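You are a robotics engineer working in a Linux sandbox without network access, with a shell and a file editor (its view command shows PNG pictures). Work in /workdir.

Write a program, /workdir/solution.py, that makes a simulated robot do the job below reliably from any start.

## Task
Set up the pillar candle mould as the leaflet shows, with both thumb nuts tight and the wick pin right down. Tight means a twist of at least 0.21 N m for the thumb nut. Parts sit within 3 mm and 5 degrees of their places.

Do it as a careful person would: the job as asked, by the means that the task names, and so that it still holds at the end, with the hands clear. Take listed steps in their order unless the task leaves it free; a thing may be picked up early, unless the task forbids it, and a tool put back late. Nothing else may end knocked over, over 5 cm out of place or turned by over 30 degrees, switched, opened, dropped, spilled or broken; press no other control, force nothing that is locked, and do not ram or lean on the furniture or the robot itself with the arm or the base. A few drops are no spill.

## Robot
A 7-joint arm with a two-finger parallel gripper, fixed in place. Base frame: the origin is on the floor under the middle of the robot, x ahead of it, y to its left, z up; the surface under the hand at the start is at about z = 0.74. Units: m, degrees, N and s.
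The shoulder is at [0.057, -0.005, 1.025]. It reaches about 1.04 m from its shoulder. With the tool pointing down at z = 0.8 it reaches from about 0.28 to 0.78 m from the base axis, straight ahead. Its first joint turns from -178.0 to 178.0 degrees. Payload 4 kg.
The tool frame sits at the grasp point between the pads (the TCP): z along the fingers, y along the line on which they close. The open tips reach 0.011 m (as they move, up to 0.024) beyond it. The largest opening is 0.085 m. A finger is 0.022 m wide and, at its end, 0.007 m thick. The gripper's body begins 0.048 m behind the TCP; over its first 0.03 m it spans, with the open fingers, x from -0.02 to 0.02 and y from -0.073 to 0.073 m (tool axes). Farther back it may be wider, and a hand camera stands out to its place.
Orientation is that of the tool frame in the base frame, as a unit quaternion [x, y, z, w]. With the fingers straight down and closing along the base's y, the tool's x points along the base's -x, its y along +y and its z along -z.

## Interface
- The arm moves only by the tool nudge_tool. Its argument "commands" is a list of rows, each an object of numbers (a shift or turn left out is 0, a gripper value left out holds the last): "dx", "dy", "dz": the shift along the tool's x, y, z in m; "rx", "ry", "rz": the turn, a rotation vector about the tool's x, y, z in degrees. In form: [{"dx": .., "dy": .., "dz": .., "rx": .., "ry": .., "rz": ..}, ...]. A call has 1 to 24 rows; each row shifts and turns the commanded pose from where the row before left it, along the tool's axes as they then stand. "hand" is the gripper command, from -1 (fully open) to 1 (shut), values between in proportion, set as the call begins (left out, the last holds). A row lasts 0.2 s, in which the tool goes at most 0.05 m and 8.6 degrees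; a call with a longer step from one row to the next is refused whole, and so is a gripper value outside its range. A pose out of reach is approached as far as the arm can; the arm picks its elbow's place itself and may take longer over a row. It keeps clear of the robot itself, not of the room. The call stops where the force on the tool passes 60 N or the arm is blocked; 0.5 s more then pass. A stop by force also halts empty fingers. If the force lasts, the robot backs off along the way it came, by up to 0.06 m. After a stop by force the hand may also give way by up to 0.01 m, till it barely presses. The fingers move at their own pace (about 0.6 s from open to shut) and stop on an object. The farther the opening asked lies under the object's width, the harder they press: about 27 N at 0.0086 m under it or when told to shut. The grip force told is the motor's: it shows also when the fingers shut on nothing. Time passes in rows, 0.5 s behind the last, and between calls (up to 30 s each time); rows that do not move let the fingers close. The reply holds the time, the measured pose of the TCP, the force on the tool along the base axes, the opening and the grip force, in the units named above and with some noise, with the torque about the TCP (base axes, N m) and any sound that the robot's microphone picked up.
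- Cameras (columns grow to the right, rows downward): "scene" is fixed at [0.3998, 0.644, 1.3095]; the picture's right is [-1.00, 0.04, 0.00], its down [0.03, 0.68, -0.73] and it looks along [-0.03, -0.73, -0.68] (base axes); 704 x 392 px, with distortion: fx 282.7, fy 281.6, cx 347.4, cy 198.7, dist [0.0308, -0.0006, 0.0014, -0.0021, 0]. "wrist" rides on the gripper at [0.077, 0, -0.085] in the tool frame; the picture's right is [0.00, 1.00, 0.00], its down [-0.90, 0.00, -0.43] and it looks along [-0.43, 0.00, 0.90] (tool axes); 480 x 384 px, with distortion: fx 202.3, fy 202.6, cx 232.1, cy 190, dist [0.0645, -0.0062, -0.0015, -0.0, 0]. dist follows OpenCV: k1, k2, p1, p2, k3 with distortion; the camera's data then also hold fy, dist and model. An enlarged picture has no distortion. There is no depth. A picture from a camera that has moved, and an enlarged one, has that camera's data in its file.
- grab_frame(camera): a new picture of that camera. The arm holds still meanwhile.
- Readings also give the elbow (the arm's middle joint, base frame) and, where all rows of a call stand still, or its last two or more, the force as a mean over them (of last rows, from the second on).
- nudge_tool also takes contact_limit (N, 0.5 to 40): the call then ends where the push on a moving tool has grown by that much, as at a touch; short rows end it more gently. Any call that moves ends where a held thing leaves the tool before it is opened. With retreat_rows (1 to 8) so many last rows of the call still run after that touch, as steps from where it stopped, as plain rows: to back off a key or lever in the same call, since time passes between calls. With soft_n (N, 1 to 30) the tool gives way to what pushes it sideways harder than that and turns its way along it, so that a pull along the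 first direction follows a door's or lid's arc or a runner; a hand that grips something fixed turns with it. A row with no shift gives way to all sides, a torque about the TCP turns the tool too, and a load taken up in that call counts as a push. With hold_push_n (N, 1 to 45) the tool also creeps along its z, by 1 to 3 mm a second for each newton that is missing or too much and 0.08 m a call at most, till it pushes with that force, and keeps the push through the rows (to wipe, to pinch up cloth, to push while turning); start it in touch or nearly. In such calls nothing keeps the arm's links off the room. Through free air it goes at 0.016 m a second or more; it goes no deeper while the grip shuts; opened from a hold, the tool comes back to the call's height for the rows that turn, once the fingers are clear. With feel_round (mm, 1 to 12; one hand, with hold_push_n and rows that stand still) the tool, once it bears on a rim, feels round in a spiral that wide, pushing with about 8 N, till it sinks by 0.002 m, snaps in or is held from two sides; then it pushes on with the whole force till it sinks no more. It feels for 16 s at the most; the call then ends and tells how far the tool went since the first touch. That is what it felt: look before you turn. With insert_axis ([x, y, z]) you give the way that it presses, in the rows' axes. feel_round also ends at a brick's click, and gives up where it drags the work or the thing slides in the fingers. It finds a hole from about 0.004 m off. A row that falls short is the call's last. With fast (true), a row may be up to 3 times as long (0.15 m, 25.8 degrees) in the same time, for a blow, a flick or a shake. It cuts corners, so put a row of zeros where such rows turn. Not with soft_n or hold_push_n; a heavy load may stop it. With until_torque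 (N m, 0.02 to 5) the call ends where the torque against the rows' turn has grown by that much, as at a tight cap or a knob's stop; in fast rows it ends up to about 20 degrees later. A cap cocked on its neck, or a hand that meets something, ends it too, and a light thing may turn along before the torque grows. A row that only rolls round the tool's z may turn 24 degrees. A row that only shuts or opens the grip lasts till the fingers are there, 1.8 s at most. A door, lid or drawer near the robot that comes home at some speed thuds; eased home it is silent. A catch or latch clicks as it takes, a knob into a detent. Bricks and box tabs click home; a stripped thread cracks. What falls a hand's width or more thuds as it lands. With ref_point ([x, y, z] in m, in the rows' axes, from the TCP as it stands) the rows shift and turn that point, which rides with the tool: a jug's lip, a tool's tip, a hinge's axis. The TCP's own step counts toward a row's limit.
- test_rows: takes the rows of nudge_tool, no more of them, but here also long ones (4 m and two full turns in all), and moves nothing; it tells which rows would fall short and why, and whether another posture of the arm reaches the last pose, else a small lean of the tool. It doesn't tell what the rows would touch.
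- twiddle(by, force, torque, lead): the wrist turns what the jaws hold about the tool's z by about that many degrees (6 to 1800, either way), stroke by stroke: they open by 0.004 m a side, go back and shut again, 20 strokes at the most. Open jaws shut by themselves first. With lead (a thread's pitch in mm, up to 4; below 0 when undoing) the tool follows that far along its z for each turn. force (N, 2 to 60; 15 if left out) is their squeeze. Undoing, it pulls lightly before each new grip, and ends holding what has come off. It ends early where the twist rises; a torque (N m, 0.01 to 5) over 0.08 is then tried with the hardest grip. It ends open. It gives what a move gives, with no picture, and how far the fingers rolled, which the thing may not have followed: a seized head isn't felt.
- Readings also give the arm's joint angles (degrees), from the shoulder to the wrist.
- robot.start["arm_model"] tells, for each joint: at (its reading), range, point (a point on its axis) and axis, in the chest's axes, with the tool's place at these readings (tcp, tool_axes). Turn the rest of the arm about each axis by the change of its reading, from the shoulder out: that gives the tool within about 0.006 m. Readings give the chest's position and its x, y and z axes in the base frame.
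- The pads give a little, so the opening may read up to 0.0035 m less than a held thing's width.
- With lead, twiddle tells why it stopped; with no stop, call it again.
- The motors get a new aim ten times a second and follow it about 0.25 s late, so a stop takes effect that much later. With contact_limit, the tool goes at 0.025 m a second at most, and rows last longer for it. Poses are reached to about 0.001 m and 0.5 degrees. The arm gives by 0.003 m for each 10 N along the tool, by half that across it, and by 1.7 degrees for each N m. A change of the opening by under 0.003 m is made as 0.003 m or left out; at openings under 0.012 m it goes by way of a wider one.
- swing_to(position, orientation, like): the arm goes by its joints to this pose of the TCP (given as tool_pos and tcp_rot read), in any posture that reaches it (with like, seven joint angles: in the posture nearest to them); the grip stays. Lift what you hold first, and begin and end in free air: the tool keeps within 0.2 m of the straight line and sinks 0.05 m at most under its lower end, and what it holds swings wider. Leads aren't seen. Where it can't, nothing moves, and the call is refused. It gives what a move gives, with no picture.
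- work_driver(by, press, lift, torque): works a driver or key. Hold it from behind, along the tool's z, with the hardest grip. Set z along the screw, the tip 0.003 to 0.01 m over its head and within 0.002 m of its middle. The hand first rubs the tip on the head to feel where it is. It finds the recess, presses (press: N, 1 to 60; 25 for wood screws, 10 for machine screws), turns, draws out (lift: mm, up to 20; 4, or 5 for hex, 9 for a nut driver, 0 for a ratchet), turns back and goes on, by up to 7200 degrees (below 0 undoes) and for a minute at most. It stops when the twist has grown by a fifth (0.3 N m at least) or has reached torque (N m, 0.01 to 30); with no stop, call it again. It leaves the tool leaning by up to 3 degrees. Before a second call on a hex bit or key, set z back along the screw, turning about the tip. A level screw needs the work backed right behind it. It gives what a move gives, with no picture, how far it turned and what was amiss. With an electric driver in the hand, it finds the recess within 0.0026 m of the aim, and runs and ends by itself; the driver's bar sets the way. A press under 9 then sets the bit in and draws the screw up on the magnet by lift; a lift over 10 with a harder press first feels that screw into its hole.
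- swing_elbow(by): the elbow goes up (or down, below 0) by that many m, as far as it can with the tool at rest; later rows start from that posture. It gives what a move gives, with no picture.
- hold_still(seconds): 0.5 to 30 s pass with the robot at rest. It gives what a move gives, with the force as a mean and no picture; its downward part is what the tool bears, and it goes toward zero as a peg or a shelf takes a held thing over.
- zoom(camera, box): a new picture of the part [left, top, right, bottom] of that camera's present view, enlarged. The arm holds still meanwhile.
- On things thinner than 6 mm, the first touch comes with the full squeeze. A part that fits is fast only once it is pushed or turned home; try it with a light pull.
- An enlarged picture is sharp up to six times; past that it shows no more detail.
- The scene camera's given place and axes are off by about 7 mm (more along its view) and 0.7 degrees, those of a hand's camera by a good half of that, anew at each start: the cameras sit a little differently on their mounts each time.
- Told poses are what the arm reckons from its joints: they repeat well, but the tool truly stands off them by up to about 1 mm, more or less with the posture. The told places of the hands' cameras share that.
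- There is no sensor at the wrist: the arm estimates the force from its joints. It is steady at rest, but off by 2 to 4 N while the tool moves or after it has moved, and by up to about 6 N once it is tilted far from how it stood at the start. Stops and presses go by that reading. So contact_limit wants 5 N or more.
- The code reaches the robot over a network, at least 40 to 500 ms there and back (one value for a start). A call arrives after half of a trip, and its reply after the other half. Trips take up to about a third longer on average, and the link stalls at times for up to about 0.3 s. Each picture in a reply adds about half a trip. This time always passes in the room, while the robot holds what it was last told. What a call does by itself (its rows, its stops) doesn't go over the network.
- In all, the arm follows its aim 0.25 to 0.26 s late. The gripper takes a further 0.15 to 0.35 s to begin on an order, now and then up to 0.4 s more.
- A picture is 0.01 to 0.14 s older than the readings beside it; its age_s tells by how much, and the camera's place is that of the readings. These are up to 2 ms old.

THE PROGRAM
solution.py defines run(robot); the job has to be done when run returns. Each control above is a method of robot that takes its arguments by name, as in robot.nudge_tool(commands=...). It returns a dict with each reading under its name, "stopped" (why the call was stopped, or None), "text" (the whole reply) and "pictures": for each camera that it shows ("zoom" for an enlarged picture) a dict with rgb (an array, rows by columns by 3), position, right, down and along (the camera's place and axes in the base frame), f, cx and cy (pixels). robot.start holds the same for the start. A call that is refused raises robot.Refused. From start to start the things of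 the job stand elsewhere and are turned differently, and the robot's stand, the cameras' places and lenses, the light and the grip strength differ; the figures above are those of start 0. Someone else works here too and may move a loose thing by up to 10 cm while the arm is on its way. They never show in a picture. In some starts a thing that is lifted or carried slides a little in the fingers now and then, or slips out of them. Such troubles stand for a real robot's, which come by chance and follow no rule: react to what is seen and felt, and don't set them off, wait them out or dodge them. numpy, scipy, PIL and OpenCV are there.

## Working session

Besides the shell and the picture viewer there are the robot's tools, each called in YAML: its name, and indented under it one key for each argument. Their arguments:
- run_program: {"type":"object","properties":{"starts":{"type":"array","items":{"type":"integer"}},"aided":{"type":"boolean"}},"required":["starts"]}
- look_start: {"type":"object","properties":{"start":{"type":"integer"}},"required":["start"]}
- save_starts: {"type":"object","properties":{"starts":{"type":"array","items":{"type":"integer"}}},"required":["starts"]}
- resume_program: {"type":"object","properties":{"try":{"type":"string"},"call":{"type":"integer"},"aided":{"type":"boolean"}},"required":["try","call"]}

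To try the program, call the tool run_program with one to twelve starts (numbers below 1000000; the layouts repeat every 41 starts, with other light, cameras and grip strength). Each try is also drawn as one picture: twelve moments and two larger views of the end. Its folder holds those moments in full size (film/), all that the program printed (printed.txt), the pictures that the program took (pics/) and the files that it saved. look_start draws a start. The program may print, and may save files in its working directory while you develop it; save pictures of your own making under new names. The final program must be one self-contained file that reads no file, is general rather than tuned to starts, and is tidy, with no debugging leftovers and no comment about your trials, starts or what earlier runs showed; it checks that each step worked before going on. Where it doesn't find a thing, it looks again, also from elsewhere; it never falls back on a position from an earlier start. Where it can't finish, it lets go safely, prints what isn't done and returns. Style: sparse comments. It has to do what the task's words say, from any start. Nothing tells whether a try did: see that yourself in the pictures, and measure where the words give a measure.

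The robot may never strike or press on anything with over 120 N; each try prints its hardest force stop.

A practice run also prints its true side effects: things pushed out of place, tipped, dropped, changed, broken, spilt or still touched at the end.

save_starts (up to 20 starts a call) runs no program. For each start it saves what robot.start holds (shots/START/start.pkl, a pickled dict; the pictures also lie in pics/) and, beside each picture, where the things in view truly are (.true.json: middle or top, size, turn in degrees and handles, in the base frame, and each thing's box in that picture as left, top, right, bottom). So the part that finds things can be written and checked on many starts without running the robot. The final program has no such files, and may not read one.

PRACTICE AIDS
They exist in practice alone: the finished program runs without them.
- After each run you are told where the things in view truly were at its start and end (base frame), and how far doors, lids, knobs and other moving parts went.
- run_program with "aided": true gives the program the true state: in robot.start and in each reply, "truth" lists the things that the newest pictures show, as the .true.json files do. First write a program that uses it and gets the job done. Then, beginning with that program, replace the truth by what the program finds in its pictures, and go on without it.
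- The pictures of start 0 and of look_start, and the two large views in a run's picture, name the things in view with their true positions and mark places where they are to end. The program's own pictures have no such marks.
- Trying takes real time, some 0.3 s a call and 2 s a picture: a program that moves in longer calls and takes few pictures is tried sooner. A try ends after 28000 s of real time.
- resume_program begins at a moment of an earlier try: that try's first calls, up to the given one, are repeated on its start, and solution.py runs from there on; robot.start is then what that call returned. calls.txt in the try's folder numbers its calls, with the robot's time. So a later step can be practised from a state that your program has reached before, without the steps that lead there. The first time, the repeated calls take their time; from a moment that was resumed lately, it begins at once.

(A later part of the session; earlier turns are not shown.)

run_program:
  starts: [2,4,8,6,10,17]
  aided: true

```text
start 2: the program ran to its end; ended at 164 s after 106 calls; force stops 0; side effects: none; picture: runs/015_start2/film.png
truly, at the start (base frame, m): mould foot middle [0.516, 0.15, 0.81], turned -87.0 degrees; mould plug middle [0.623, 0.113, 0.751], turned 66.0 degrees; mould half middle [0.41, 0.295, 0.78], turned 141.0 degrees; mould clip middle [0.665, 0.018, 0.77], turned -118.0 degrees; mould half middle [0.544, 0.395, 0.78], turned 141.0 degrees; mould clip middle [0.514, -0.088, 0.77], turned -107.0 degrees; pouring collar middle [0.626, 0.279, 0.75], turned -100.0 degrees; mould bridge middle [0.42, 0.157, 0.751], turned -98.0 degrees; wick pin middle [0.518, 0.01, 0.81], turned -91.0 degrees; thumb nut middle [0.362, 0.024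, 0.748], turned 119.0 degrees; thumb nut middle [0.438, -0.061, 0.748], turned -25.0 degrees; pin block middle [0.519, 0.009, 0.76], turned -91.0 degrees
truly, at the end (base frame, m): mould foot middle [0.516, 0.15, 0.81], turned -87.0 degrees; mould plug middle [0.517, 0.15, 0.769], turned 23.0 degrees; mould half middle [0.41, 0.295, 0.78], turned 141.0 degrees; mould clip middle [0.665, 0.018, 0.77], turned -118.0 degrees; mould half middle [0.544, 0.395, 0.78], turned 141.0 degrees; mould clip middle [0.514, -0.088, 0.77], turned -107.0 degrees; pouring collar middle [0.626, 0.279, 0.75], turned -100.0 degrees; mould bridge middle [0.42, 0.157, 0.751], turned -98.0 degrees; wick pin middle [0.518, 0.01, 0.81], turned -91.0 degrees; thumb nut middle [0.362, 0.024, 0.748], turned 119.0 degrees; thumb nut middle [0.438, -0.061, 0.748], turned -25.0 degrees
Trying again: the plug is not where it was.
Stopped: not found: plug.

start 4: the program ran to its end; ended at 204 s after 171 calls; force stops 0; side effects: none; picture: runs/015_start4/film.png
truly, at the start (base frame, m): mould foot middle [0.723, 0.071, 0.81], turned 138.0 degrees; mould plug middle [0.538, 0.273, 0.751], turned -60.0 degrees; mould half middle [0.84, 0.236, 0.78], turned -42.0 degrees; mould clip middle [0.659, -0.052, 0.77], turned -126.0 degrees; mould half middle [0.471, 0.181, 0.78], turned -62.0 degrees; mould clip middle [0.657, -0.106, 0.77], turned -60.0 degrees; pouring collar middle [0.631, 0.211, 0.75], turned -94.0 degrees; mould bridge middle [0.472, 0.061, 0.751], turned -58.0 degrees; wick pin middle [0.644, -0.234, 0.81], turned -125.0 degrees; thumb nut middle [0.515, -0.153, 0.748], turned -14.0 degrees; thumb nut middle [0.585, -0.053, 0.748], turned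 -140.0 degrees
truly, at the end (base frame, m): mould foot middle [0.709, 0.075, 0.81], turned 138.0 degrees; mould plug middle [0.71, 0.075, 0.769], turned -64.0 degrees; mould half middle [0.84, 0.236, 0.78], turned -42.0 degrees; mould clip middle [0.659, -0.052, 0.77], turned -126.0 degrees; mould half middle [0.471, 0.181, 0.78], turned -62.0 degrees; mould clip middle [0.657, -0.106, 0.77], turned -60.0 degrees; pouring collar middle [0.631, 0.211, 0.75], turned -94.0 degrees; mould bridge middle [0.472, 0.061, 0.751], turned -58.0 degrees; wick pin middle [0.644, -0.234, 0.81], turned -125.0 degrees; thumb nut middle [0.515, -0.153, 0.748], turned -14.0 degrees; thumb nut middle [0.585, -0.053, 0.748], turned -140.0 degrees; pin block middle [0.644, -0.235, 0.76], turned -125.0 degrees
Trying again: the plug is not where it was.
Stopped: not found: plug.

start 8: the program ran to its end; ended at 349 s after 260 calls; force stops 0; side effects: none; picture: runs/015_start8/film.png
truly, at the start (base frame, m): mould foot middle [0.731, 0.217, 0.81], turned -91.0 degrees; mould plug middle [0.542, -0.1, 0.751], turned -19.0 degrees; mould half middle [0.611, 0.276, 0.78], turned -105.0 degrees; mould clip middle [0.597, 0.027, 0.77], turned -121.0 degrees; mould half middle [0.711, 0.369, 0.78], turned -47.0 degrees; mould clip middle [0.574, -0.012, 0.77], turned -101.0 degrees; pouring collar middle [0.486, 0.304, 0.75], turned -143.0 degrees; mould bridge middle [0.557, 0.152, 0.751], turned -65.0 degrees; wick pin middle [0.68, -0.152, 0.81], turned -57.0 degrees; thumb nut middle [0.535, 0.035, 0.748], turned 53.0 degrees; thumb nut middle [0.739, 0.026, 0.748], turned -118.0 degrees; pin block middle [0.682, -0.153, 0.76], turned -57.0 degrees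; brown wax layer middle [0.75, -0.4, 0.748], turned -90.0 degrees
truly, at the end (base frame, m): mould foot middle [0.718, 0.198, 0.81], turned -81.0 degrees; mould half middle [0.716, 0.212, 0.8], turned 101.0 degrees; mould clip middle [0.679, 0.191, 0.786], turned 100.0 degrees; mould half middle [0.721, 0.184, 0.8], turned -79.0 degrees; mould clip middle [0.574, -0.012, 0.77], turned -101.0 degrees; pouring collar middle [0.486, 0.304, 0.75], turned -143.0 degrees; mould bridge middle [0.557, 0.152, 0.751], turned -65.0 degrees; wick pin middle [0.68, -0.152, 0.81], turned -57.0 degrees; thumb nut middle [0.535, 0.035, 0.748], turned 53.0 degrees; thumb nut middle [0.739, 0.026, 0.748], turned -118.0 degrees; pin block middle [0.682, -0.153, 0.76], turned -57.0 degrees
Trying again: the clip is not where it was.
Stopped: not found: clip.

start 6: the program ran to its end; ended at 1174 s after 761 calls; force stops 0; side effects: none; picture: runs/015_start6/film.png
truly, at the start (base frame, m): mould foot middle [0.579, 0.325, 0.81], turned 121.0 degrees; mould plug middle [0.466, 0.137, 0.751], turned -30.0 degrees; mould half middle [0.323, 0.419, 0.78], turned 30.0 degrees; mould clip middle [0.641, 0.179, 0.77], turned -105.0 degrees; mould half middle [0.557, 0.482, 0.78], turned -37.0 degrees; mould clip middle [0.602, 0.12, 0.77], turned -86.0 degrees; pouring collar middle [0.428, 0.398, 0.75], turned 173.0 degrees; mould bridge middle [0.357, 0.278, 0.751], turned -81.0 degrees; wick pin middle [0.534, -0.004, 0.81], turned -112.0 degrees; thumb nut middle [0.372, 0.079, 0.748], turned 29.0 degrees; thumb nut middle [0.44, 0.058, 0.748], turned 40.0 degrees
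truly, at the end (base frame, m): mould foot middle [0.579, 0.325, 0.81], turned 121.0 degrees; mould half middle [0.572, 0.337, 0.8], turned 124.0 degrees; mould clip middle [0.613, 0.347, 0.786], turned -58.0 degrees; mould half middle [0.587, 0.314, 0.8], turned -56.0 degrees; mould clip middle [0.487, 0.094, 0.746], turned 140.0 degrees; pouring collar middle [0.428, 0.398, 0.75], turned 173.0 degrees; mould bridge middle [0.357, 0.278, 0.751], turned -81.0 degrees; wick pin middle [0.534, -0.004, 0.81], turned -112.0 degrees; thumb nut middle [0.372, 0.079, 0.748], turned 29.0 degrees; thumb nut middle [0.44, 0.058, 0.748], turned 40.0 degrees
Trying again: the clip does not go into its seat.
Trying again: the clip does not go into its seat.
Trying again: the clip does not go into its seat.
Trying again: the clip does not go into its seat.
Trying again: the clip does not go into its seat.
Trying again: the clip does not go into its seat.
Trying again: the clip does not go into its seat.
Trying again: the clip slipped out of the fingers.
Stopped: not found: clip.

start 10: the program ran to its end; ended at 354 s after 241 calls; force stops 0; side effects: none; picture: runs/015_start10/film.png
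truly, at the start (base frame, m): mould foot middle [0.644, 0.371, 0.81], turned -39.0 degrees; mould plug middle [0.702, 0.132, 0.751], turned 87.0 degrees; mould half middle [0.423, 0.241, 0.78], turned -157.0 degrees; mould clip middle [0.598, 0.107, 0.77], turned -68.0 degrees; mould half middle [0.417, 0.357, 0.78], turned 122.0 degrees; mould clip middle [0.703, 0.05, 0.77], turned -117.0 degrees; pouring collar middle [0.431, 0.466, 0.75], turned -126.0 degrees; mould bridge middle [0.508, 0.245, 0.751], turned -92.0 degrees; wick pin middle [0.67, -0.1, 0.81], turned -115.0 degrees; thumb nut middle [0.553, 0.115, 0.748], turned 70.0 degrees; thumb nut middle [0.644, 0.169, 0.748], turned 176.0 degrees
truly, at the end (base frame, m): mould foot middle [0.634, 0.363, 0.81], turned -44.0 degrees; mould half middle [0.644, 0.353, 0.8], turned -44.0 degrees; mould clip middle [0.598, 0.107, 0.77], turned -68.0 degrees; mould half middle [0.624, 0.373, 0.8], turned 135.0 degrees; mould clip middle [0.73, 0.131, 0.746], turned -60.0 degrees; pouring collar middle [0.431, 0.466, 0.75], turned -126.0 degrees; mould bridge middle [0.508, 0.245, 0.751], turned -92.0 degrees; wick pin middle [0.67, -0.1, 0.81], turned -115.0 degrees; thumb nut middle [0.553, 0.115, 0.748], turned 70.0 degrees; thumb nut middle [0.644, 0.169, 0.748], turned 176.0 degrees; pin block middle [0.67, -0.101, 0.76], turned -115.0 degrees; brown wax layer middle [0.7, -0.35, 0.748], turned -90.0 degrees
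Trying again: the plug is not where it was.
Trying again: the half slipped out of the fingers.
Trying again: the clip slipped out of the fingers.
Stopped: not found: clip.

start 17: the program ran to its end; ended at 633 s after 477 calls; force stops 0; side effects: none; picture: runs/015_start17/film.png
truly, at the start (base frame, m): mould foot middle [0.683, 0.226, 0.81], turned 87.0 degrees; mould plug middle [0.471, 0.375, 0.751], turned -129.0 degrees; mould half middle [0.434, 0.138, 0.78], turned -180.0 degrees; mould clip middle [0.789, 0.108, 0.77], turned -75.0 degrees; mould half middle [0.689, 0.385, 0.78], turned 27.0 degrees; mould clip middle [0.727, 0.086, 0.77], turned -53.0 degrees; pouring collar middle [0.467, 0.28, 0.75], turned 77.0 degrees; mould bridge middle [0.553, 0.15, 0.751], turned -106.0 degrees; wick pin middle [0.641, -0.066, 0.81], turned -114.0 degrees; thumb nut middle [0.452, 0.022, 0.748], turned -101.0 degrees; thumb nut middle [0.624, 0.034, 0.748], turned -73.0 degrees; pin block middle [0.641, -0.067, 0.76], turned -114.0 degrees
truly, at the end (base frame, m): mould foot middle [0.683, 0.226, 0.81], turned 87.0 degrees; mould half middle [0.683, 0.24, 0.8], turned 88.0 degrees; mould half middle [0.682, 0.212, 0.8], turned -92.0 degrees; mould clip middle [0.643, 0.228, 0.786], turned 86.0 degrees; pouring collar middle [0.467, 0.28, 0.75], turned 77.0 degrees; mould bridge middle [0.553, 0.15, 0.751], turned -106.0 degrees; wick pin middle [0.641, -0.066, 0.81], turned -114.0 degrees; thumb nut middle [0.452, 0.022, 0.748], turned -101.0 degrees
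Trying again: the collar is not where it was.
Trying again: the collar is not where it was.
Trying again: the collar is not where it was.
Trying again: the collar is not where it was.
Trying again: the collar is not where it was.
Trying again: the collar is not where it was.
Trying again: the collar is not where it was.
Trying again: the collar is not where it was.
Trying again: the collar is not where it was.
Trying again: the collar is not where it was.
Trying again: the collar is not where it was.
Trying again: the collar is not where it was.
Trying again: the collar is not where it was.
Trying again: the collar is not where it was.
Trying again: the collar is not where it was.
Trying again: the collar is not where it was.
Trying again: the collar is not where it was.
Trying again: the collar is not where it was.
Trying again: the collar is not where it was.
Trying again: the collar is not where it was.
Trying again: the collar is not where it was.
Trying again: the collar is not where it was.
Trying again: the collar is not where it was.
Trying again: the collar is not where it was.
Trying again: the collar is not where it was.
Trying again: the collar is not where it was.
Trying again: the collar is not where it was.
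Trying again: the collar is not where it was.
Trying again: the collar is not where it was.
Trying again: the collar is not where it was.
Trying again: the collar is not where it was.
Trying again: the collar is not where it was.
Trying again: the collar is not where it was.
Trying again: the collar is not where it was.
Trying again: the collar is not where it was.
Trying again: the collar is not where it was.
Trying again: the collar is not where it was.
Stopped: too many setbacks.
```

```bash
cd /workdir && for s in 2 4; do echo "=== $s"; grep -v "match\|checkpoint" runs/015_start$s/notes.txt | cut -c1-150 | tail -n 24; done; echo === 8;  grep -v "match\|checkpoint" runs/015_start8/notes.txt | cut -c1-150
```

```text
=== 2
#32 calibration [-0.5 0.2 -5.4 3.1 -8.2 0.5] 0.923 <515.9 150.7 740.0|0.0 0.0 93.0>
#32 plan plug 3.48
#35 o1 see plug q0.98 n135 d <-0.0 0.0 0.0|0.0 0.0 0.0> err[-0.0 0.7 0.0] tilt=0 foot_top_z=[0.74, 0.762]
#37 o2 see plug q0.96 n141 d <0.3 -0.1 0.0|0.0 0.0 0.0> err[0.2 0.6 0.0] tilt=0 foot_top_z=[0.74, 0.762]
#39 down [0.7 0.3 1.0]mm [-0.1 1.7 -1.3]
#40 grip 0.0455 [-0.4 1.3 -0.6]
#41 o3 held plug q0.78 n114 d <0.3 -0.7 0.0|0.0 0.0 -1.9> err[0.5 -0.3 0.0] tilt=0 foot_top_z=[0.74, 0.762]
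#44 o4 held plug q0.85 n112 d <0.0 0.5 1.0|0.0 -0.2 -0.1> err[-0.3 0.1 0.1] tilt=0 foot_top_z=[0.898, 0.92]
#44 o5 held plug q0.97 n112 d <-0.4 0.6 1.4|-0.2 -0.5 0.0> err[-0.7 0.2 0.5] tilt=0 foot_top_z=[0.898, 0.92]
#45 o6 see foot q0.89 n387 d <-0.1 -0.1 -0.1|0.0 0.0 0.2> err[0.6 -0.1 -0.1] tilt=0 foot_top_z=[0.74, 0.88]
#47 o7 held plug q0.60 n107 d <-0.0 0.2 -1.9|0.0 0.1 0.0> err[-0.0 -0.3 0.3] tilt=0 foot_top_z=[0.776, 0.799]
#47 o8 held plug q0.97 n110 d <-0.8 0.2 -1.0|0.2 0.1 0.0> err[-0.8 -0.3 1.2] tilt=0 foot_top_z=[0.776, 0.799]
#49 stopped stopped in row 9: the force on the tool changed by as much a [0.4 1.1 -1.3]
#49 in 0 0 7 [0.2 0.4 1.9]mm [0.4 1.1 -1.3]
#52 o9 see plug q0.49 n140 d <-1.0 0.2 -0.0|0.0 0.0 -0.0> err[-2.1 -0.0 -2.1] tilt=1 foot_top_z=[0.758, 0.781]
#52 SETBACK the plug is not where it was
#54 o10 see plug q0.56 n133 d <0.5 0.4 -0.0|0.0 0.0 -0.0> err[-0.6 0.2 -2.1] tilt=1 foot_top_z=[0.758, 0.781]
=== 4
#32 calibration [-2.1 10.0 3.4 24.5 6.7 -9.3] 0.563 <723.9 72.3 740.0|0.0 0.0 138.2>
#63 calibration [-1.8 4.0 -2.5 -3.4 3.1 -1.5] 0.875 <724.3 71.0 740.0|0.0 0.0 138.0>
#84 slide foot [-17.0 8.2 0.0]mm 7.02e-16 []
#87 o1 see foot q0.88 n486 d <0.2 0.3 0.0|0.0 0.0 -0.1> err[-0.8 -0.6 -0.0] tilt=0 foot_top_z=[0.74, 0.88]
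#89 o2 see foot q0.86 n359 d <0.1 -0.6 0.0|0.0 0.0 0.1> err[-0.7 -1.2 -0.0] tilt=0 foot_top_z=[0.74, 0.88]
#91 down [0.3 0.8 0.5]mm [-0.4 0.2 0.1]
#92 grip 0.0633 [-3.2 0.4 -0.3]
#97 o3 see foot q0.83 n485 d <0.1 0.6 -0.0|-0.0 0.0 0.0> err[0.4 -0.8 0.2] tilt=0 foot_top_z=[0.74, 0.88]
#97 plan plug 3.48
#100 o4 see plug q0.99 n134 d <-0.5 0.5 0.0|0.0 0.0 0.0> err[0.4 0.8 0.0] tilt=0 foot_top_z=[0.74, 0.762]
#102 o5 see plug q0.93 n141 d <0.2 -0.1 0.0|0.0 0.0 0.0> err[0.6 0.7 0.0] tilt=0 foot_top_z=[0.74, 0.762]
#104 down [0.3 0.8 0.9]mm [-0.1 0.3 0.4]
#105 grip 0.046 [-0.1 0.8 0.0]
#106 o6 held plug q0.65 n114 d <-0.1 -0.3 0.0|0.0 0.0 -2.3> err[0.5 0.0 0.0] tilt=0 foot_top_z=[0.74, 0.762]
#109 o7 held plug q0.74 n121 d <0.0 0.2 0.3|0.1 -0.2 -0.1> err[0.6 -0.7 0.4] tilt=0 foot_top_z=[0.898, 0.92]
#109 o8 held plug q0.92 n120 d <-0.5 0.2 1.0|-0.1 -0.4 0.0> err[0.0 -0.6 1.1] tilt=0 foot_top_z=[0.898, 0.92]
#110 o9 see foot q0.86 n374 d <-0.4 0.2 -0.3|0.0 0.0 0.0> err[0.0 -0.6 -0.1] tilt=0 foot_top_z=[0.74, 0.88]
#112 o10 held plug q0.91 n118 d <-0.0 -0.4 -0.1|0.1 -0.1 0.1> err[0.1 -0.8 1.2] tilt=1 foot_top_z=[0.776, 0.799]
#112 o11 held plug q0.92 n117 d <0.0 -0.4 -0.1|0.2 -0.2 0.0> err[0.1 -0.8 1.2] tilt=1 foot_top_z=[0.776, 0.799]
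#114 stopped stopped in row 9: the force on the tool changed by as much a [-0.7 -0.7 0.6]
#114 in 0 0 7 [0.2 -0.1 1.2]mm [-0.7 -0.7 0.6]
#117 o12 see plug q0.47 n140 d <-0.3 -0.6 -0.0|-0.0 0.0 0.0> err[-0.6 -0.4 -2.0] tilt=1 foot_top_z=[0.758, 0.781]
#117 SETBACK the plug is not where it was
#119 o13 see plug q0.58 n133 d <0.0 -0.3 -0.0|-0.0 0.0 0.0> err[-0.3 -0.0 -2.0] tilt=1 foot_top_z=[0.758, 0.781]
=== 8
#32 calibration [1.7 2.1 7.3 -6.8 5.2 -7.1] 0.882 <732.2 216.7 740.0|0.0 0.0 89.2>
#32 slide foot [-16.7 -26.4 0.0]mm 10 []
#35 o1 see foot q0.84 n473 d <0.1 -0.2 0.0|0.0 0.0 -0.0> err[-0.1 -1.4 0.0] tilt=0 foot_top_z=[0.74, 0.88]
#37 o2 see foot q0.78 n356 d <-0.2 0.2 0.0|0.0 0.0 0.3> err[-0.4 -1.2 0.0] tilt=0 foot_top_z=[0.74, 0.88]
#39 down [0.3 0.2 0.7]mm [-1.4 -0.2 0.0]
#40 grip 0.0633 [-3.9 0.8 2.6]
#45 o3 see foot q0.78 n478 d <4.6 -5.8 0.0|0.0 0.0 -0.4> err[-0.8 -0.9 0.2] tilt=0 foot_top_z=[0.74, 0.88]
#45 slide foot [-4.7 -11.9 0.0]mm -1.23e-16 []
#48 o4 see foot q0.79 n492 d <0.2 0.0 0.0|-0.0 0.0 0.0> err[-0.6 -0.9 0.2] tilt=0 foot_top_z=[0.74, 0.88]
#50 o5 see foot q0.77 n354 d <-0.0 -0.0 0.0|0.0 0.0 -1.0> err[-0.6 -0.9 0.2] tilt=0 foot_top_z=[0.74, 0.88]
#52 down [-0.3 0.0 0.6]mm [-0.5 -0.3 1.3]
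#53 grip 0.0633 [-2.4 1.4 0.7]
#58 o6 see foot q0.71 n489 d <1.3 -1.2 0.0|0.0 0.0 0.4> err[-1.6 0.5 0.8] tilt=0 foot_top_z=[0.74, 0.88]
#58 plan plug 4.12
#61 o7 see plug q0.99 n134 d <-0.3 -0.3 0.0|0.0 0.0 0.0> err[0.7 -0.6 0.0] tilt=0 foot_top_z=[0.74, 0.762]
#63 o8 see plug q0.96 n141 d <-0.2 0.1 0.0|0.0 0.0 0.0> err[0.5 -0.6 0.0] tilt=0 foot_top_z=[0.74, 0.762]
#65 down [0.4 -0.4 0.4]mm [0.7 0.8 1.5]
#66 grip 0.0451 [0.6 0.8 1.6]
#67 o9 held plug q0.78 n117 d <-0.1 0.9 0.0|0.0 0.0 -0.2> err[0.5 0.5 0.0] tilt=1 foot_top_z=[0.74, 0.762]
#70 o10 held plug q0.70 n116 d <0.0 -0.1 -0.5|-0.1 0.2 0.0> err[-0.1 0.9 -0.7] tilt=2 foot_top_z=[0.897, 0.92]
#70 o11 held plug q0.86 n116 d <-0.8 -0.1 0.3|-0.2 -0.0 0.0> err[-0.9 0.9 0.1] tilt=2 foot_top_z=[0.897, 0.92]
#71 o12 see foot q0.79 n349 d <0.4 -0.1 -0.0|0.0 0.0 -0.9> err[-1.3 0.4 0.8] tilt=0 foot_top_z=[0.74, 0.88]
#73 o13 held plug q0.84 n116 d <0.0 -0.1 -0.0|-0.2 -0.0 0.1> err[-0.4 0.8 -0.2] tilt=2 foot_top_z=[0.776, 0.799]
#73 o14 held plug q0.87 n117 d <-0.3 -0.1 0.3|-0.2 -0.1 0.0> err[-0.7 0.8 0.1] tilt=2 foot_top_z=[0.776, 0.799]
#75 in 0 0 7 [0.3 -0.2 0.4]mm [-2.6 -0.9 5.7]
#78 o15 see plug q0.80 n140 d <-0.1 -0.6 -0.0|-0.0 0.0 0.0> err[-0.3 -1.1 -1.3] tilt=2 foot_top_z=[0.757, 0.78]
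#78 seated plug <-0.1 -0.6 -0.0|0.0 0.0 0.0>
#82 pressed -1.56 [-5.1 -2.4 17.7]
#84 plan half 2.72
#88 o16 see half q0.91 n234 d <0.4 -1.1 0.0|0.0 0.0 0.0> err[0.6 0.3 0.0] tilt=0 foot_top_z=[0.74, 0.82]
#90 o17 see half q0.84 n255 d <-0.2 0.3 0.0|0.0 0.0 0.3> err[0.5 0.6 0.0] tilt=0 foot_top_z=[0.74, 0.82]
#92 down [0.1 -0.0 0.3]mm [-0.2 0.2 1.3]
#93 grip 0.0064 [-0.2 -0.1 1.6]
#94 o18 held half q0.73 n194 d <0.3 2.0 -0.0|0.0 0.0 -0.2> err[0.0 0.9 -0.0] tilt=1 foot_top_z=[0.74, 0.821]
#97 o19 held half q0.83 n194 d <-0.0 -0.5 0.3|0.9 -0.1 0.6> err[-0.2 0.3 0.9] tilt=3 foot_top_z=[0.898, 0.98]
#97 o20 held half q0.90 n192 d <0.5 -0.4 -0.4|0.9 -0.1 0.1> err[0.1 0.3 0.2] tilt=3 foot_top_z=[0.898, 0.98]
#98 o21 see foot q0.75 n325 d <-0.1 0.2 -0.4|-0.0 0.0 -0.4> err[-1.4 0.6 0.3] tilt=0 foot_top_z=[0.74, 0.88]
#100 o22 held half q0.89 n192 d <-0.0 0.0 0.2|0.4 -0.2 -0.4> err[0.8 0.5 0.6] tilt=2 foot_top_z=[0.848, 0.93]
#100 o23 held half q0.89 n192 d <-0.1 0.0 0.5|0.4 -0.2 -0.1> err[0.7 0.6 0.9] tilt=2 foot_top_z=[0.848, 0.93]
#104 in 0 0 7 [0.1 0.5 -0.4]mm [-1.0 0.0 3.1]
#107 o24 see half q0.65 n244 d <-1.7 1.4 0.0|-0.0 0.0 0.6> err[0.0 0.9 0.1] tilt=0 foot_top_z=[0.76, 0.84]
#107 seated half <-1.7 1.4 0.0|0.0 0.0 0.6>
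#107 plan half 4.9
#111 o25 see half q0.86 n214 d <-0.0 -0.1 0.0|0.0 0.0 -0.1> err[0.0 0.7 0.0] tilt=0 foot_top_z=[0.74, 0.82]
#113 o26 see half q0.86 n156 d <-0.2 -0.3 0.0|0.0 0.0 0.2> err[-0.2 0.5 0.0] tilt=0 foot_top_z=[0.74, 0.82]
#115 down [-0.1 0.5 0.2]mm [-0.7 0.2 2.4]
#116 grip 0.0064 [-0.8 -0.1 2.9]
#117 o27 held half q0.57 n121 d <-0.2 -0.7 -0.0|0.0 0.0 -1.0> err[-0.2 -0.1 -0.0] tilt=1 foot_top_z=[0.74, 0.821]
#121 o28 held half q0.63 n130 d <0.0 0.6 3.0|-0.4 -0.0 -0.0> err[-0.6 0.7 2.4] tilt=1 foot_top_z=[0.899, 0.98]
#121 o29 held half q0.87 n124 d <1.5 -0.0 0.2|-0.6 0.0 0.5> err[0.8 0.1 -0.4] tilt=1 foot_top_z=[0.899, 0.98]
#122 o30 see foot q0.79 n313 d <-0.5 0.4 -0.7|-0.0 0.0 0.7> err[-1.8 1.0 -0.3] tilt=0 foot_top_z=[0.74, 0.88]
#124 o31 held half q0.80 n126 d <0.0 0.4 -1.4|-0.1 0.1 0.3> err[0.7 0.2 -1.2] tilt=1 foot_top_z=[0.848, 0.93]
#124 o32 held half q0.84 n126 d <-0.4 0.5 -0.2|-0.4 0.2 0.3> err[0.3 0.4 -0.1] tilt=1 foot_top_z=[0.848, 0.93]
#128 in 0 0 7 [1.0 -1.2 1.6]mm [-0.5 1.6 6.5]
#131 o33 see half q0.82 n122 d <1.3 -1.8 0.0|0.0 0.0 0.1> err[-0.7 -0.7 -0.1] tilt=0 foot_top_z=[0.76, 0.84]
#131 seated half <1.3 -1.8 0.0|0.0 0.0 0.1>
#133 o34 see foot q0.74 n253 d <-0.0 -0.4 0.1|0.0 0.0 0.3> err[-1.8 0.7 -0.2] tilt=0 foot_top_z=[0.74, 0.88]
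#134 o35 see half q0.89 n164 d <-1.6 1.4 -0.0|0.0 0.0 -0.1> err[-0.4 1.1 -0.5] tilt=0 foot_top_z=[0.76, 0.84]
#134 misfit half <-1.6 1.4 -0.0|0.0 0.0 -0.1>
#137 o36 see half q0.69 n228 d <0.1 -0.2 -0.0|-0.0 0.0 -0.1> err[-0.3 0.9 -0.5] tilt=0 foot_top_z=[0.76, 0.84]
#139 o37 see half q0.68 n240 d <0.0 -0.1 -0.0|0.0 0.0 0.0> err[-0.3 0.8 -0.5] tilt=0 foot_top_z=[0.76, 0.84]
#141 down [0.4 0.2 0.1]mm [0.3 0.7 2.9]
#142 grip 0.0056 [0.0 0.4 3.4]
#146 o38 see foot q0.73 n267 d <-0.2 0.0 0.1|0.0 0.0 0.0> err[-2.0 0.7 -0.1] tilt=0 foot_top_z=[0.74, 0.88]
#147 o39 see half q0.83 n167 d <-1.3 1.0 -0.0|0.0 0.0 -0.8> err[0.3 1.5 -0.4] tilt=0 foot_top_z=[0.76, 0.84]
#147 misfit half <-1.3 1.0 0.0|0.0 0.0 -0.8>
#149 o40 see foot q0.72 n265 d <0.2 0.1 0.1|-0.0 0.0 -0.0> err[-1.8 0.9 0.0] tilt=0 foot_top_z=[0.74, 0.88]
#150 o41 see half q0.81 n199 d <2.7 -1.4 0.0|0.0 0.0 -2.0> err[0.6 -1.0 0.3] tilt=0 foot_top_z=[0.76, 0.84]
#150 misfit half <2.7 -1.4 0.0|0.0 0.0 -2.0>
#153 o42 see half q0.82 n206 d <0.0 -0.7 -0.0|-0.0 0.0 0.4> err[0.6 -1.6 0.3] tilt=0 foot_top_z=[0.76, 0.84]
#155 o43 see half q0.82 n226 d <0.1 0.3 -0.0|0.0 0.0 0.1> err[0.7 -1.3 0.3] tilt=0 foot_top_z=[0.76, 0.84]
#157 down [0.1 0.2 0.5]mm [-1.5 0.5 1.4]
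#158 grip 0.0056 [-1.4 0.4 1.1]
#162 o44 see foot q0.71 n263 d <-0.4 -0.1 -0.0|0.0 0.0 0.1> err[-2.2 0.7 0.0] tilt=0 foot_top_z=[0.74, 0.88]
#163 o45 see half q0.74 n203 d <2.1 -1.4 0.0|0.0 0.0 0.9> err[-0.6 -1.4 0.3] tilt=0 foot_top_z=[0.76, 0.84]
#163 misfit half <2.1 -1.4 0.0|0.0 0.0 0.9>
#166 o46 see half q0.85 n210 d <0.0 -0.5 -0.0|-0.0 0.0 0.3> err[-0.6 -1.8 0.3] tilt=0 foot_top_z=[0.76, 0.84]
#168 o47 see half q0.80 n227 d <-0.0 0.2 -0.0|-0.0 0.0 0.1> err[-0.6 -1.6 0.3] tilt=0 foot_top_z=[0.76, 0.84]
#170 down [0.5 0.3 0.1]mm [-0.2 -0.5 1.3]
#171 grip 0.0056 [-0.5 -0.2 1.2]
#175 o48 see foot q0.72 n262 d <-0.0 0.1 0.2|-0.0 0.0 -0.0> err[-2.3 0.8 0.2] tilt=0 foot_top_z=[0.74, 0.88]
#176 o49 see half q0.75 n202 d <2.1 -1.5 -0.0|-0.0 0.0 1.5> err[-0.6 -1.3 0.5] tilt=0 foot_top_z=[0.76, 0.84]
#176 misfit half <2.1 -1.5 -0.0|-0.0 0.0 1.5>
#176 plan clip 4.88
#179 o50 see clip q0.84 n110 d <-0.1 -0.5 0.0|0.0 0.0 0.8> err[0.1 0.6 0.0] tilt=0 foot_top_z=[0.74, 0.8]
#181 o51 see clip q0.69 n135 d <0.3 -0.4 0.0|0.0 0.0 0.0> err[0.3 0.2 0.0] tilt=0 foot_top_z=[0.74, 0.8]
#183 down [-0.7 -0.2 0.5]mm [-0.1 0.1 1.7]
#184 grip 0.0179 [0.3 0.2 1.2]
#185 o52 held clip q0.68 n106 d <-0.5 -0.2 0.0|0.0 0.0 0.5> err[-0.7 -0.5 0.0] tilt=0 foot_top_z=[0.74, 0.8]
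#189 o53 held clip q0.68 n109 d <0.0 0.2 1.2|-0.4 0.6 0.1> err[-0.2 1.0 1.6] tilt=1 foot_top_z=[0.897, 0.958]
#189 o54 held clip q0.69 n110 d <0.5 0.4 0.6|-0.3 0.4 0.1> err[0.2 1.1 1.0] tilt=1 foot_top_z=[0.897, 0.958]
#190 o55 see foot q0.79 n300 d <0.2 -0.2 0.1|-0.0 0.0 -0.1> err[-2.1 0.6 0.3] tilt=0 foot_top_z=[0.74, 0.88]
#191 o56 see half q0.89 n198 d <1.9 -1.4 -0.0|0.0 0.0 1.5> err[-0.6 -1.4 0.5] tilt=0 foot_top_z=[0.76, 0.84]
#191 o57 see half q0.92 n178 d <-1.3 1.6 0.0|0.0 0.0 1.5> err[-0.1 0.8 0.0] tilt=0 foot_top_z=[0.76, 0.84]
#193 o58 held clip q0.66 n121 d <-0.0 0.4 0.4|-0.1 -0.0 0.1> err[-0.3 1.3 1.0] tilt=1 foot_top_z=[0.85, 0.91]
#193 o59 held clip q0.66 n119 d <0.3 0.4 0.1|-0.2 -0.2 0.1> err[-0.1 1.3 0.7] tilt=1 foot_top_z=[0.85, 0.91]
#195 stopped stopped in row 6: the force on the tool changed by as much a [-0.5 0.9 1.5]
#195 in 0 0 7 [1.7 -1.4 82.9]mm [-0.5 0.9 1.5]
#198 stopped stopped in row 5: the force on the tool changed by as much a [-0.5 1.0 0.5]
#198 in 1.1 0 7 [1.8 -1.4 83.0]mm [-0.5 1.0 0.5]
#202 in -1.1 0 7 [-0.4 0.3 -1.1]mm [-1.4 -0.9 4.3]
#206 o60 see clip q0.46 n80 d <1.2 -2.6 0.0|-0.0 0.0 1.4> err[0.3 -1.8 -0.4] tilt=0 foot_top_z=[0.756, 0.816]
#206 SETBACK the clip is not where it was
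#208 o61 see clip q0.49 n80 d <1.2 -2.6 0.0|-0.0 0.0 1.5> err[0.3 -1.8 -0.4] tilt=0 foot_top_z=[0.756, 0.816]
```

```bash
cd /workdir && echo === 10;  grep -v "match\|checkpoint" runs/015_start10/notes.txt | cut -c1-150
```

```text
=== 10
#32 calibration [0.6 1.3 2.4 -2.4 -2.7 13.2] 0.88 <644.2 370.7 740.0|0.0 0.0 141.2>
#32 slide foot [-13.5 -8.6 0.0]mm -5 []
#36 o1 see foot q0.92 n491 d <0.1 -0.2 0.0|0.0 0.0 0.0> err[-0.3 -0.1 0.0] tilt=0 foot_top_z=[0.74, 0.88]
#38 o2 see foot q0.92 n361 d <-0.1 -0.4 -0.0|0.0 0.0 0.0> err[-0.3 -0.5 0.0] tilt=0 foot_top_z=[0.74, 0.88]
#40 down [0.6 -0.1 0.8]mm [1.9 0.8 2.3]
#41 grip 0.0634 [1.6 -1.2 1.2]
#46 o3 see foot q0.77 n492 d <1.5 -1.0 0.0|-0.0 0.0 0.2> err[0.4 0.3 0.9] tilt=0 foot_top_z=[0.74, 0.88]
#46 plan plug 3.6
#49 o4 see plug q0.98 n134 d <0.1 0.0 0.0|0.0 0.0 0.0> err[0.1 -0.2 0.0] tilt=0 foot_top_z=[0.74, 0.762]
#51 o5 see plug q0.01 n141 d <0.0 -0.1 0.0|0.0 0.0 0.0> err[-50.9 -83.3 0.0] tilt=0 foot_top_z=[0.74, 0.762]
#51 SETBACK the plug is not where it was
#53 o6 see plug q0.01 n133 d <-4.7 3.8 0.0|0.0 0.0 0.0> err[-56.6 -80.4 0.0] tilt=0 foot_top_z=[0.74, 0.762]
#62 plan plug 4.64
#65 o7 see plug q0.97 n131 d <-0.1 0.1 0.0|0.0 0.0 0.0> err[-0.2 0.3 0.0] tilt=0 foot_top_z=[0.74, 0.762]
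#67 o8 see plug q0.95 n137 d <-0.0 -0.2 0.0|0.0 0.0 0.0> err[-0.2 0.0 0.0] tilt=0 foot_top_z=[0.74, 0.762]
#69 down [-0.3 -0.2 0.6]mm [3.4 0.2 4.4]
#70 grip 0.0459 [2.4 -0.3 6.3]
#71 o9 held plug q0.82 n119 d <0.3 -0.1 0.0|0.0 0.0 2.2> err[0.1 -0.1 -0.0] tilt=0 foot_top_z=[0.74, 0.762]
#74 o10 held plug q0.36 n118 d <0.0 0.5 -1.2|-0.1 0.1 0.0> err[0.7 0.2 -0.9] tilt=1 foot_top_z=[0.898, 0.921]
#74 o11 held plug q0.93 n121 d <-1.3 0.7 0.9|-0.3 -0.3 0.0> err[-0.7 0.4 1.3] tilt=1 foot_top_z=[0.898, 0.921]
#75 o12 see foot q0.82 n291 d <-0.8 0.8 -0.5|-0.0 0.0 -0.7> err[-0.5 1.1 0.4] tilt=0 foot_top_z=[0.74, 0.88]
#77 o13 held plug q0.88 n120 d <-0.0 0.0 -0.5|0.1 -0.0 -0.0> err[-0.5 0.7 0.3] tilt=1 foot_top_z=[0.777, 0.8]
#77 o14 held plug q0.90 n120 d <-0.1 0.0 -0.4|0.1 0.2 -0.0> err[-0.6 0.7 0.5] tilt=1 foot_top_z=[0.777, 0.8]
#79 in 0 0 7 [0.1 -0.6 0.9]mm [1.7 0.0 5.7]
#82 o15 see plug q0.57 n135 d <0.5 -0.8 0.0|0.0 0.0 0.0> err[-0.2 -0.7 -1.6] tilt=1 foot_top_z=[0.757, 0.78]
#82 seated plug <0.5 -0.8 0.0|0.0 0.0 0.0>
#86 pressed -2.44 [-4.1 -2.4 20.8]
#88 plan half 0.546
#92 o16 see half q0.90 n244 d <-0.1 -0.0 0.0|0.0 0.0 0.1> err[-0.5 0.3 0.0] tilt=0 foot_top_z=[0.74, 0.82]
#94 o17 see half q0.92 n269 d <-0.0 0.1 0.0|0.0 0.0 -0.1> err[-0.5 0.4 0.0] tilt=0 foot_top_z=[0.74, 0.82]
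#96 down [0.5 0.2 0.5]mm [0.8 0.3 4.1]
#97 grip 0.0056 [0.7 -0.2 4.0]
#98 o18 held half q0.90 n203 d <0.2 -0.1 -0.0|0.0 0.0 -0.6> err[-0.3 -0.1 -0.0] tilt=0 foot_top_z=[0.74, 0.82]
#101 o19 held half q0.79 n202 d <0.0 0.1 0.3|0.1 -0.0 0.2> err[-0.4 0.7 0.7] tilt=1 foot_top_z=[0.899, 0.98]
#101 o20 held half q0.79 n201 d <-0.2 0.1 0.5|0.0 0.0 0.0> err[-0.5 0.7 0.9] tilt=1 foot_top_z=[0.899, 0.98]
#102 o21 see foot q0.78 n310 d <0.3 -0.2 -0.3|-0.0 0.0 0.1> err[-0.2 0.9 0.1] tilt=0 foot_top_z=[0.74, 0.88]
#104 o22 held half q0.71 n200 d <0.0 0.1 -0.7|0.1 -0.1 0.2> err[-0.8 0.6 -0.2] tilt=1 foot_top_z=[0.85, 0.931]
#104 o23 held half q0.75 n202 d <-0.4 0.2 -0.2|0.0 0.0 -0.1> err[-1.1 0.6 0.3] tilt=1 foot_top_z=[0.85, 0.931]
#108 stopped stopped in row 7: the force on the tool changed by as much a [1.0 2.4 4.4]
#108 in 0 0 7 [0.2 -0.4 0.6]mm [1.0 2.4 4.4]
#111 o24 see half q0.77 n235 d <0.2 -1.3 0.0|-0.0 0.0 0.4> err[-0.4 -0.2 0.2] tilt=0 foot_top_z=[0.76, 0.84]
#111 seated half <0.2 -1.3 0.0|-0.0 0.0 0.4>
#111 plan half 4.01
#115 o25 see half q0.91 n215 d <0.1 0.0 0.0|0.0 0.0 -0.1> err[-0.3 0.3 0.0] tilt=0 foot_top_z=[0.74, 0.82]
#117 o26 see half q0.89 n153 d <0.3 0.1 0.0|0.0 0.0 -0.1> err[0.0 0.3 0.0] tilt=0 foot_top_z=[0.74, 0.82]
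#119 down [0.1 -0.6 1.2]mm [1.4 0.9 1.5]
#120 grip 0.0063 [1.4 0.9 1.5]
#121 o27 held half q0.60 n118 d <-0.1 1.6 0.0|0.0 0.0 0.9> err[0.0 0.8 -0.0] tilt=1 foot_top_z=[0.74, 0.821]
#123 SETBACK the half slipped out of the fingers
#125 o28 see half q0.21 n232 d <5.9 -3.7 -0.0|0.0 0.0 -10.8> err[3.7 0.2 62.0] tilt=0 foot_top_z=[0.74, 0.82]
#134 plan half 4.01
#137 o29 see half q0.91 n213 d <0.3 -0.4 0.0|0.0 0.0 -0.1> err[-0.6 -0.2 0.0] tilt=0 foot_top_z=[0.74, 0.82]
#139 o30 see half q0.89 n157 d <-0.1 0.0 0.0|0.0 0.0 -0.2> err[-0.7 -0.3 0.0] tilt=0 foot_top_z=[0.74, 0.82]
#141 down [0.0 -0.1 0.7]mm [1.5 -1.6 2.9]
#142 grip 0.0063 [1.1 1.6 2.7]
#143 o31 held half q0.57 n123 d <0.0 0.9 -0.0|-0.0 0.0 0.1> err[0.4 0.2 0.0] tilt=1 foot_top_z=[0.74, 0.821]
#147 o32 held half q0.71 n115 d <0.0 0.8 -2.4|0.5 0.2 0.2> err[0.2 0.2 -2.4] tilt=1 foot_top_z=[0.899, 0.98]
#147 o33 held half q0.69 n116 d <-0.3 0.7 -2.0|0.7 0.5 -0.1> err[-0.1 0.1 -2.0] tilt=1 foot_top_z=[0.899, 0.98]
#148 o34 see foot q0.86 n285 d <-0.2 0.0 0.1|-0.0 0.0 -0.1> err[-0.3 0.9 0.3] tilt=0 foot_top_z=[0.74, 0.88]
#150 o35 held half q0.78 n115 d <0.0 0.3 0.9|0.4 -0.3 -0.1> err[0.4 -0.2 -1.0] tilt=1 foot_top_z=[0.847, 0.928]
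#150 o36 held half q0.81 n116 d <-0.3 0.3 1.7|0.6 -0.2 -0.2> err[0.0 -0.4 -0.2] tilt=1 foot_top_z=[0.847, 0.928]
#154 in 0 0 7 [0.7 0.5 1.3]mm [1.8 0.6 6.3]
#157 o37 see half q0.86 n123 d <-0.2 1.9 0.0|-0.0 0.0 0.1> err[0.4 0.7 0.2] tilt=0 foot_top_z=[0.76, 0.84]
#157 seated half <-0.2 1.9 0.0|-0.0 0.0 0.1>
#159 o38 see foot q0.71 n263 d <-0.3 -0.2 -0.3|0.0 0.0 0.0> err[-0.6 0.7 -0.1] tilt=0 foot_top_z=[0.74, 0.88]
#160 o39 see half q0.75 n165 d <-0.3 2.0 -0.0|0.0 0.0 -0.1> err[0.6 0.9 -0.1] tilt=0 foot_top_z=[0.76, 0.84]
#160 misfit half <-0.3 2.0 -0.0|0.0 0.0 -0.1>
#163 o40 see half q0.77 n229 d <-0.2 -0.3 0.0|0.0 0.0 -0.2> err[0.3 0.5 -0.1] tilt=0 foot_top_z=[0.76, 0.84]
#165 o41 see half q0.73 n247 d <-0.2 -0.1 0.0|-0.0 0.0 0.2> err[0.1 0.4 -0.1] tilt=0 foot_top_z=[0.76, 0.84]
#167 down [0.0 0.2 0.5]mm [-1.6 1.0 1.8]
#168 grip 0.0056 [0.9 -0.5 3.2]
#172 o42 see foot q0.71 n267 d <0.2 -1.3 -0.0|0.0 0.0 0.1> err[-0.4 -0.5 -0.1] tilt=0 foot_top_z=[0.74, 0.88]
#173 o43 see half q0.92 n168 d <0.0 0.0 0.0|0.0 0.0 -0.4> err[-0.0 0.8 -0.1] tilt=0 foot_top_z=[0.76, 0.84]
#173 misfit half <0.0 0.0 0.0|0.0 0.0 -0.4>
#175 o44 see foot q0.69 n267 d <0.1 -0.1 0.1|0.0 0.0 0.1> err[-0.3 -0.7 0.1] tilt=0 foot_top_z=[0.74, 0.88]
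#176 o45 see half q0.92 n164 d <0.9 0.3 0.0|0.0 0.0 -0.9> err[0.2 -0.4 0.1] tilt=0 foot_top_z=[0.76, 0.84]
#176 misfit half <0.9 0.3 0.0|0.0 0.0 -0.9>
#176 plan clip 5.23
#179 o46 see clip q0.85 n113 d <-0.3 0.1 0.0|0.0 0.0 0.3> err[-0.1 -0.4 0.0] tilt=0 foot_top_z=[0.74, 0.8]
#181 o47 see clip q0.75 n135 d <0.1 0.1 0.0|0.0 0.0 0.3> err[-0.0 -0.3 0.0] tilt=0 foot_top_z=[0.74, 0.8]
#183 down [0.2 0.1 0.9]mm [2.7 0.0 3.2]
#184 grip 0.0182 [2.6 0.0 3.1]
#185 o48 held clip q0.64 n107 d <0.2 0.2 0.0|0.0 0.0 -0.3> err[0.6 0.2 -0.0] tilt=1 foot_top_z=[0.74, 0.8]
#187 SETBACK the clip slipped out of the fingers
#189 o49 see clip q0.10 n106 d <5.8 -5.3 0.0|0.0 0.0 -0.2> err[-77.2 -13.1 157.6] tilt=0 foot_top_z=[0.74, 0.8]
```

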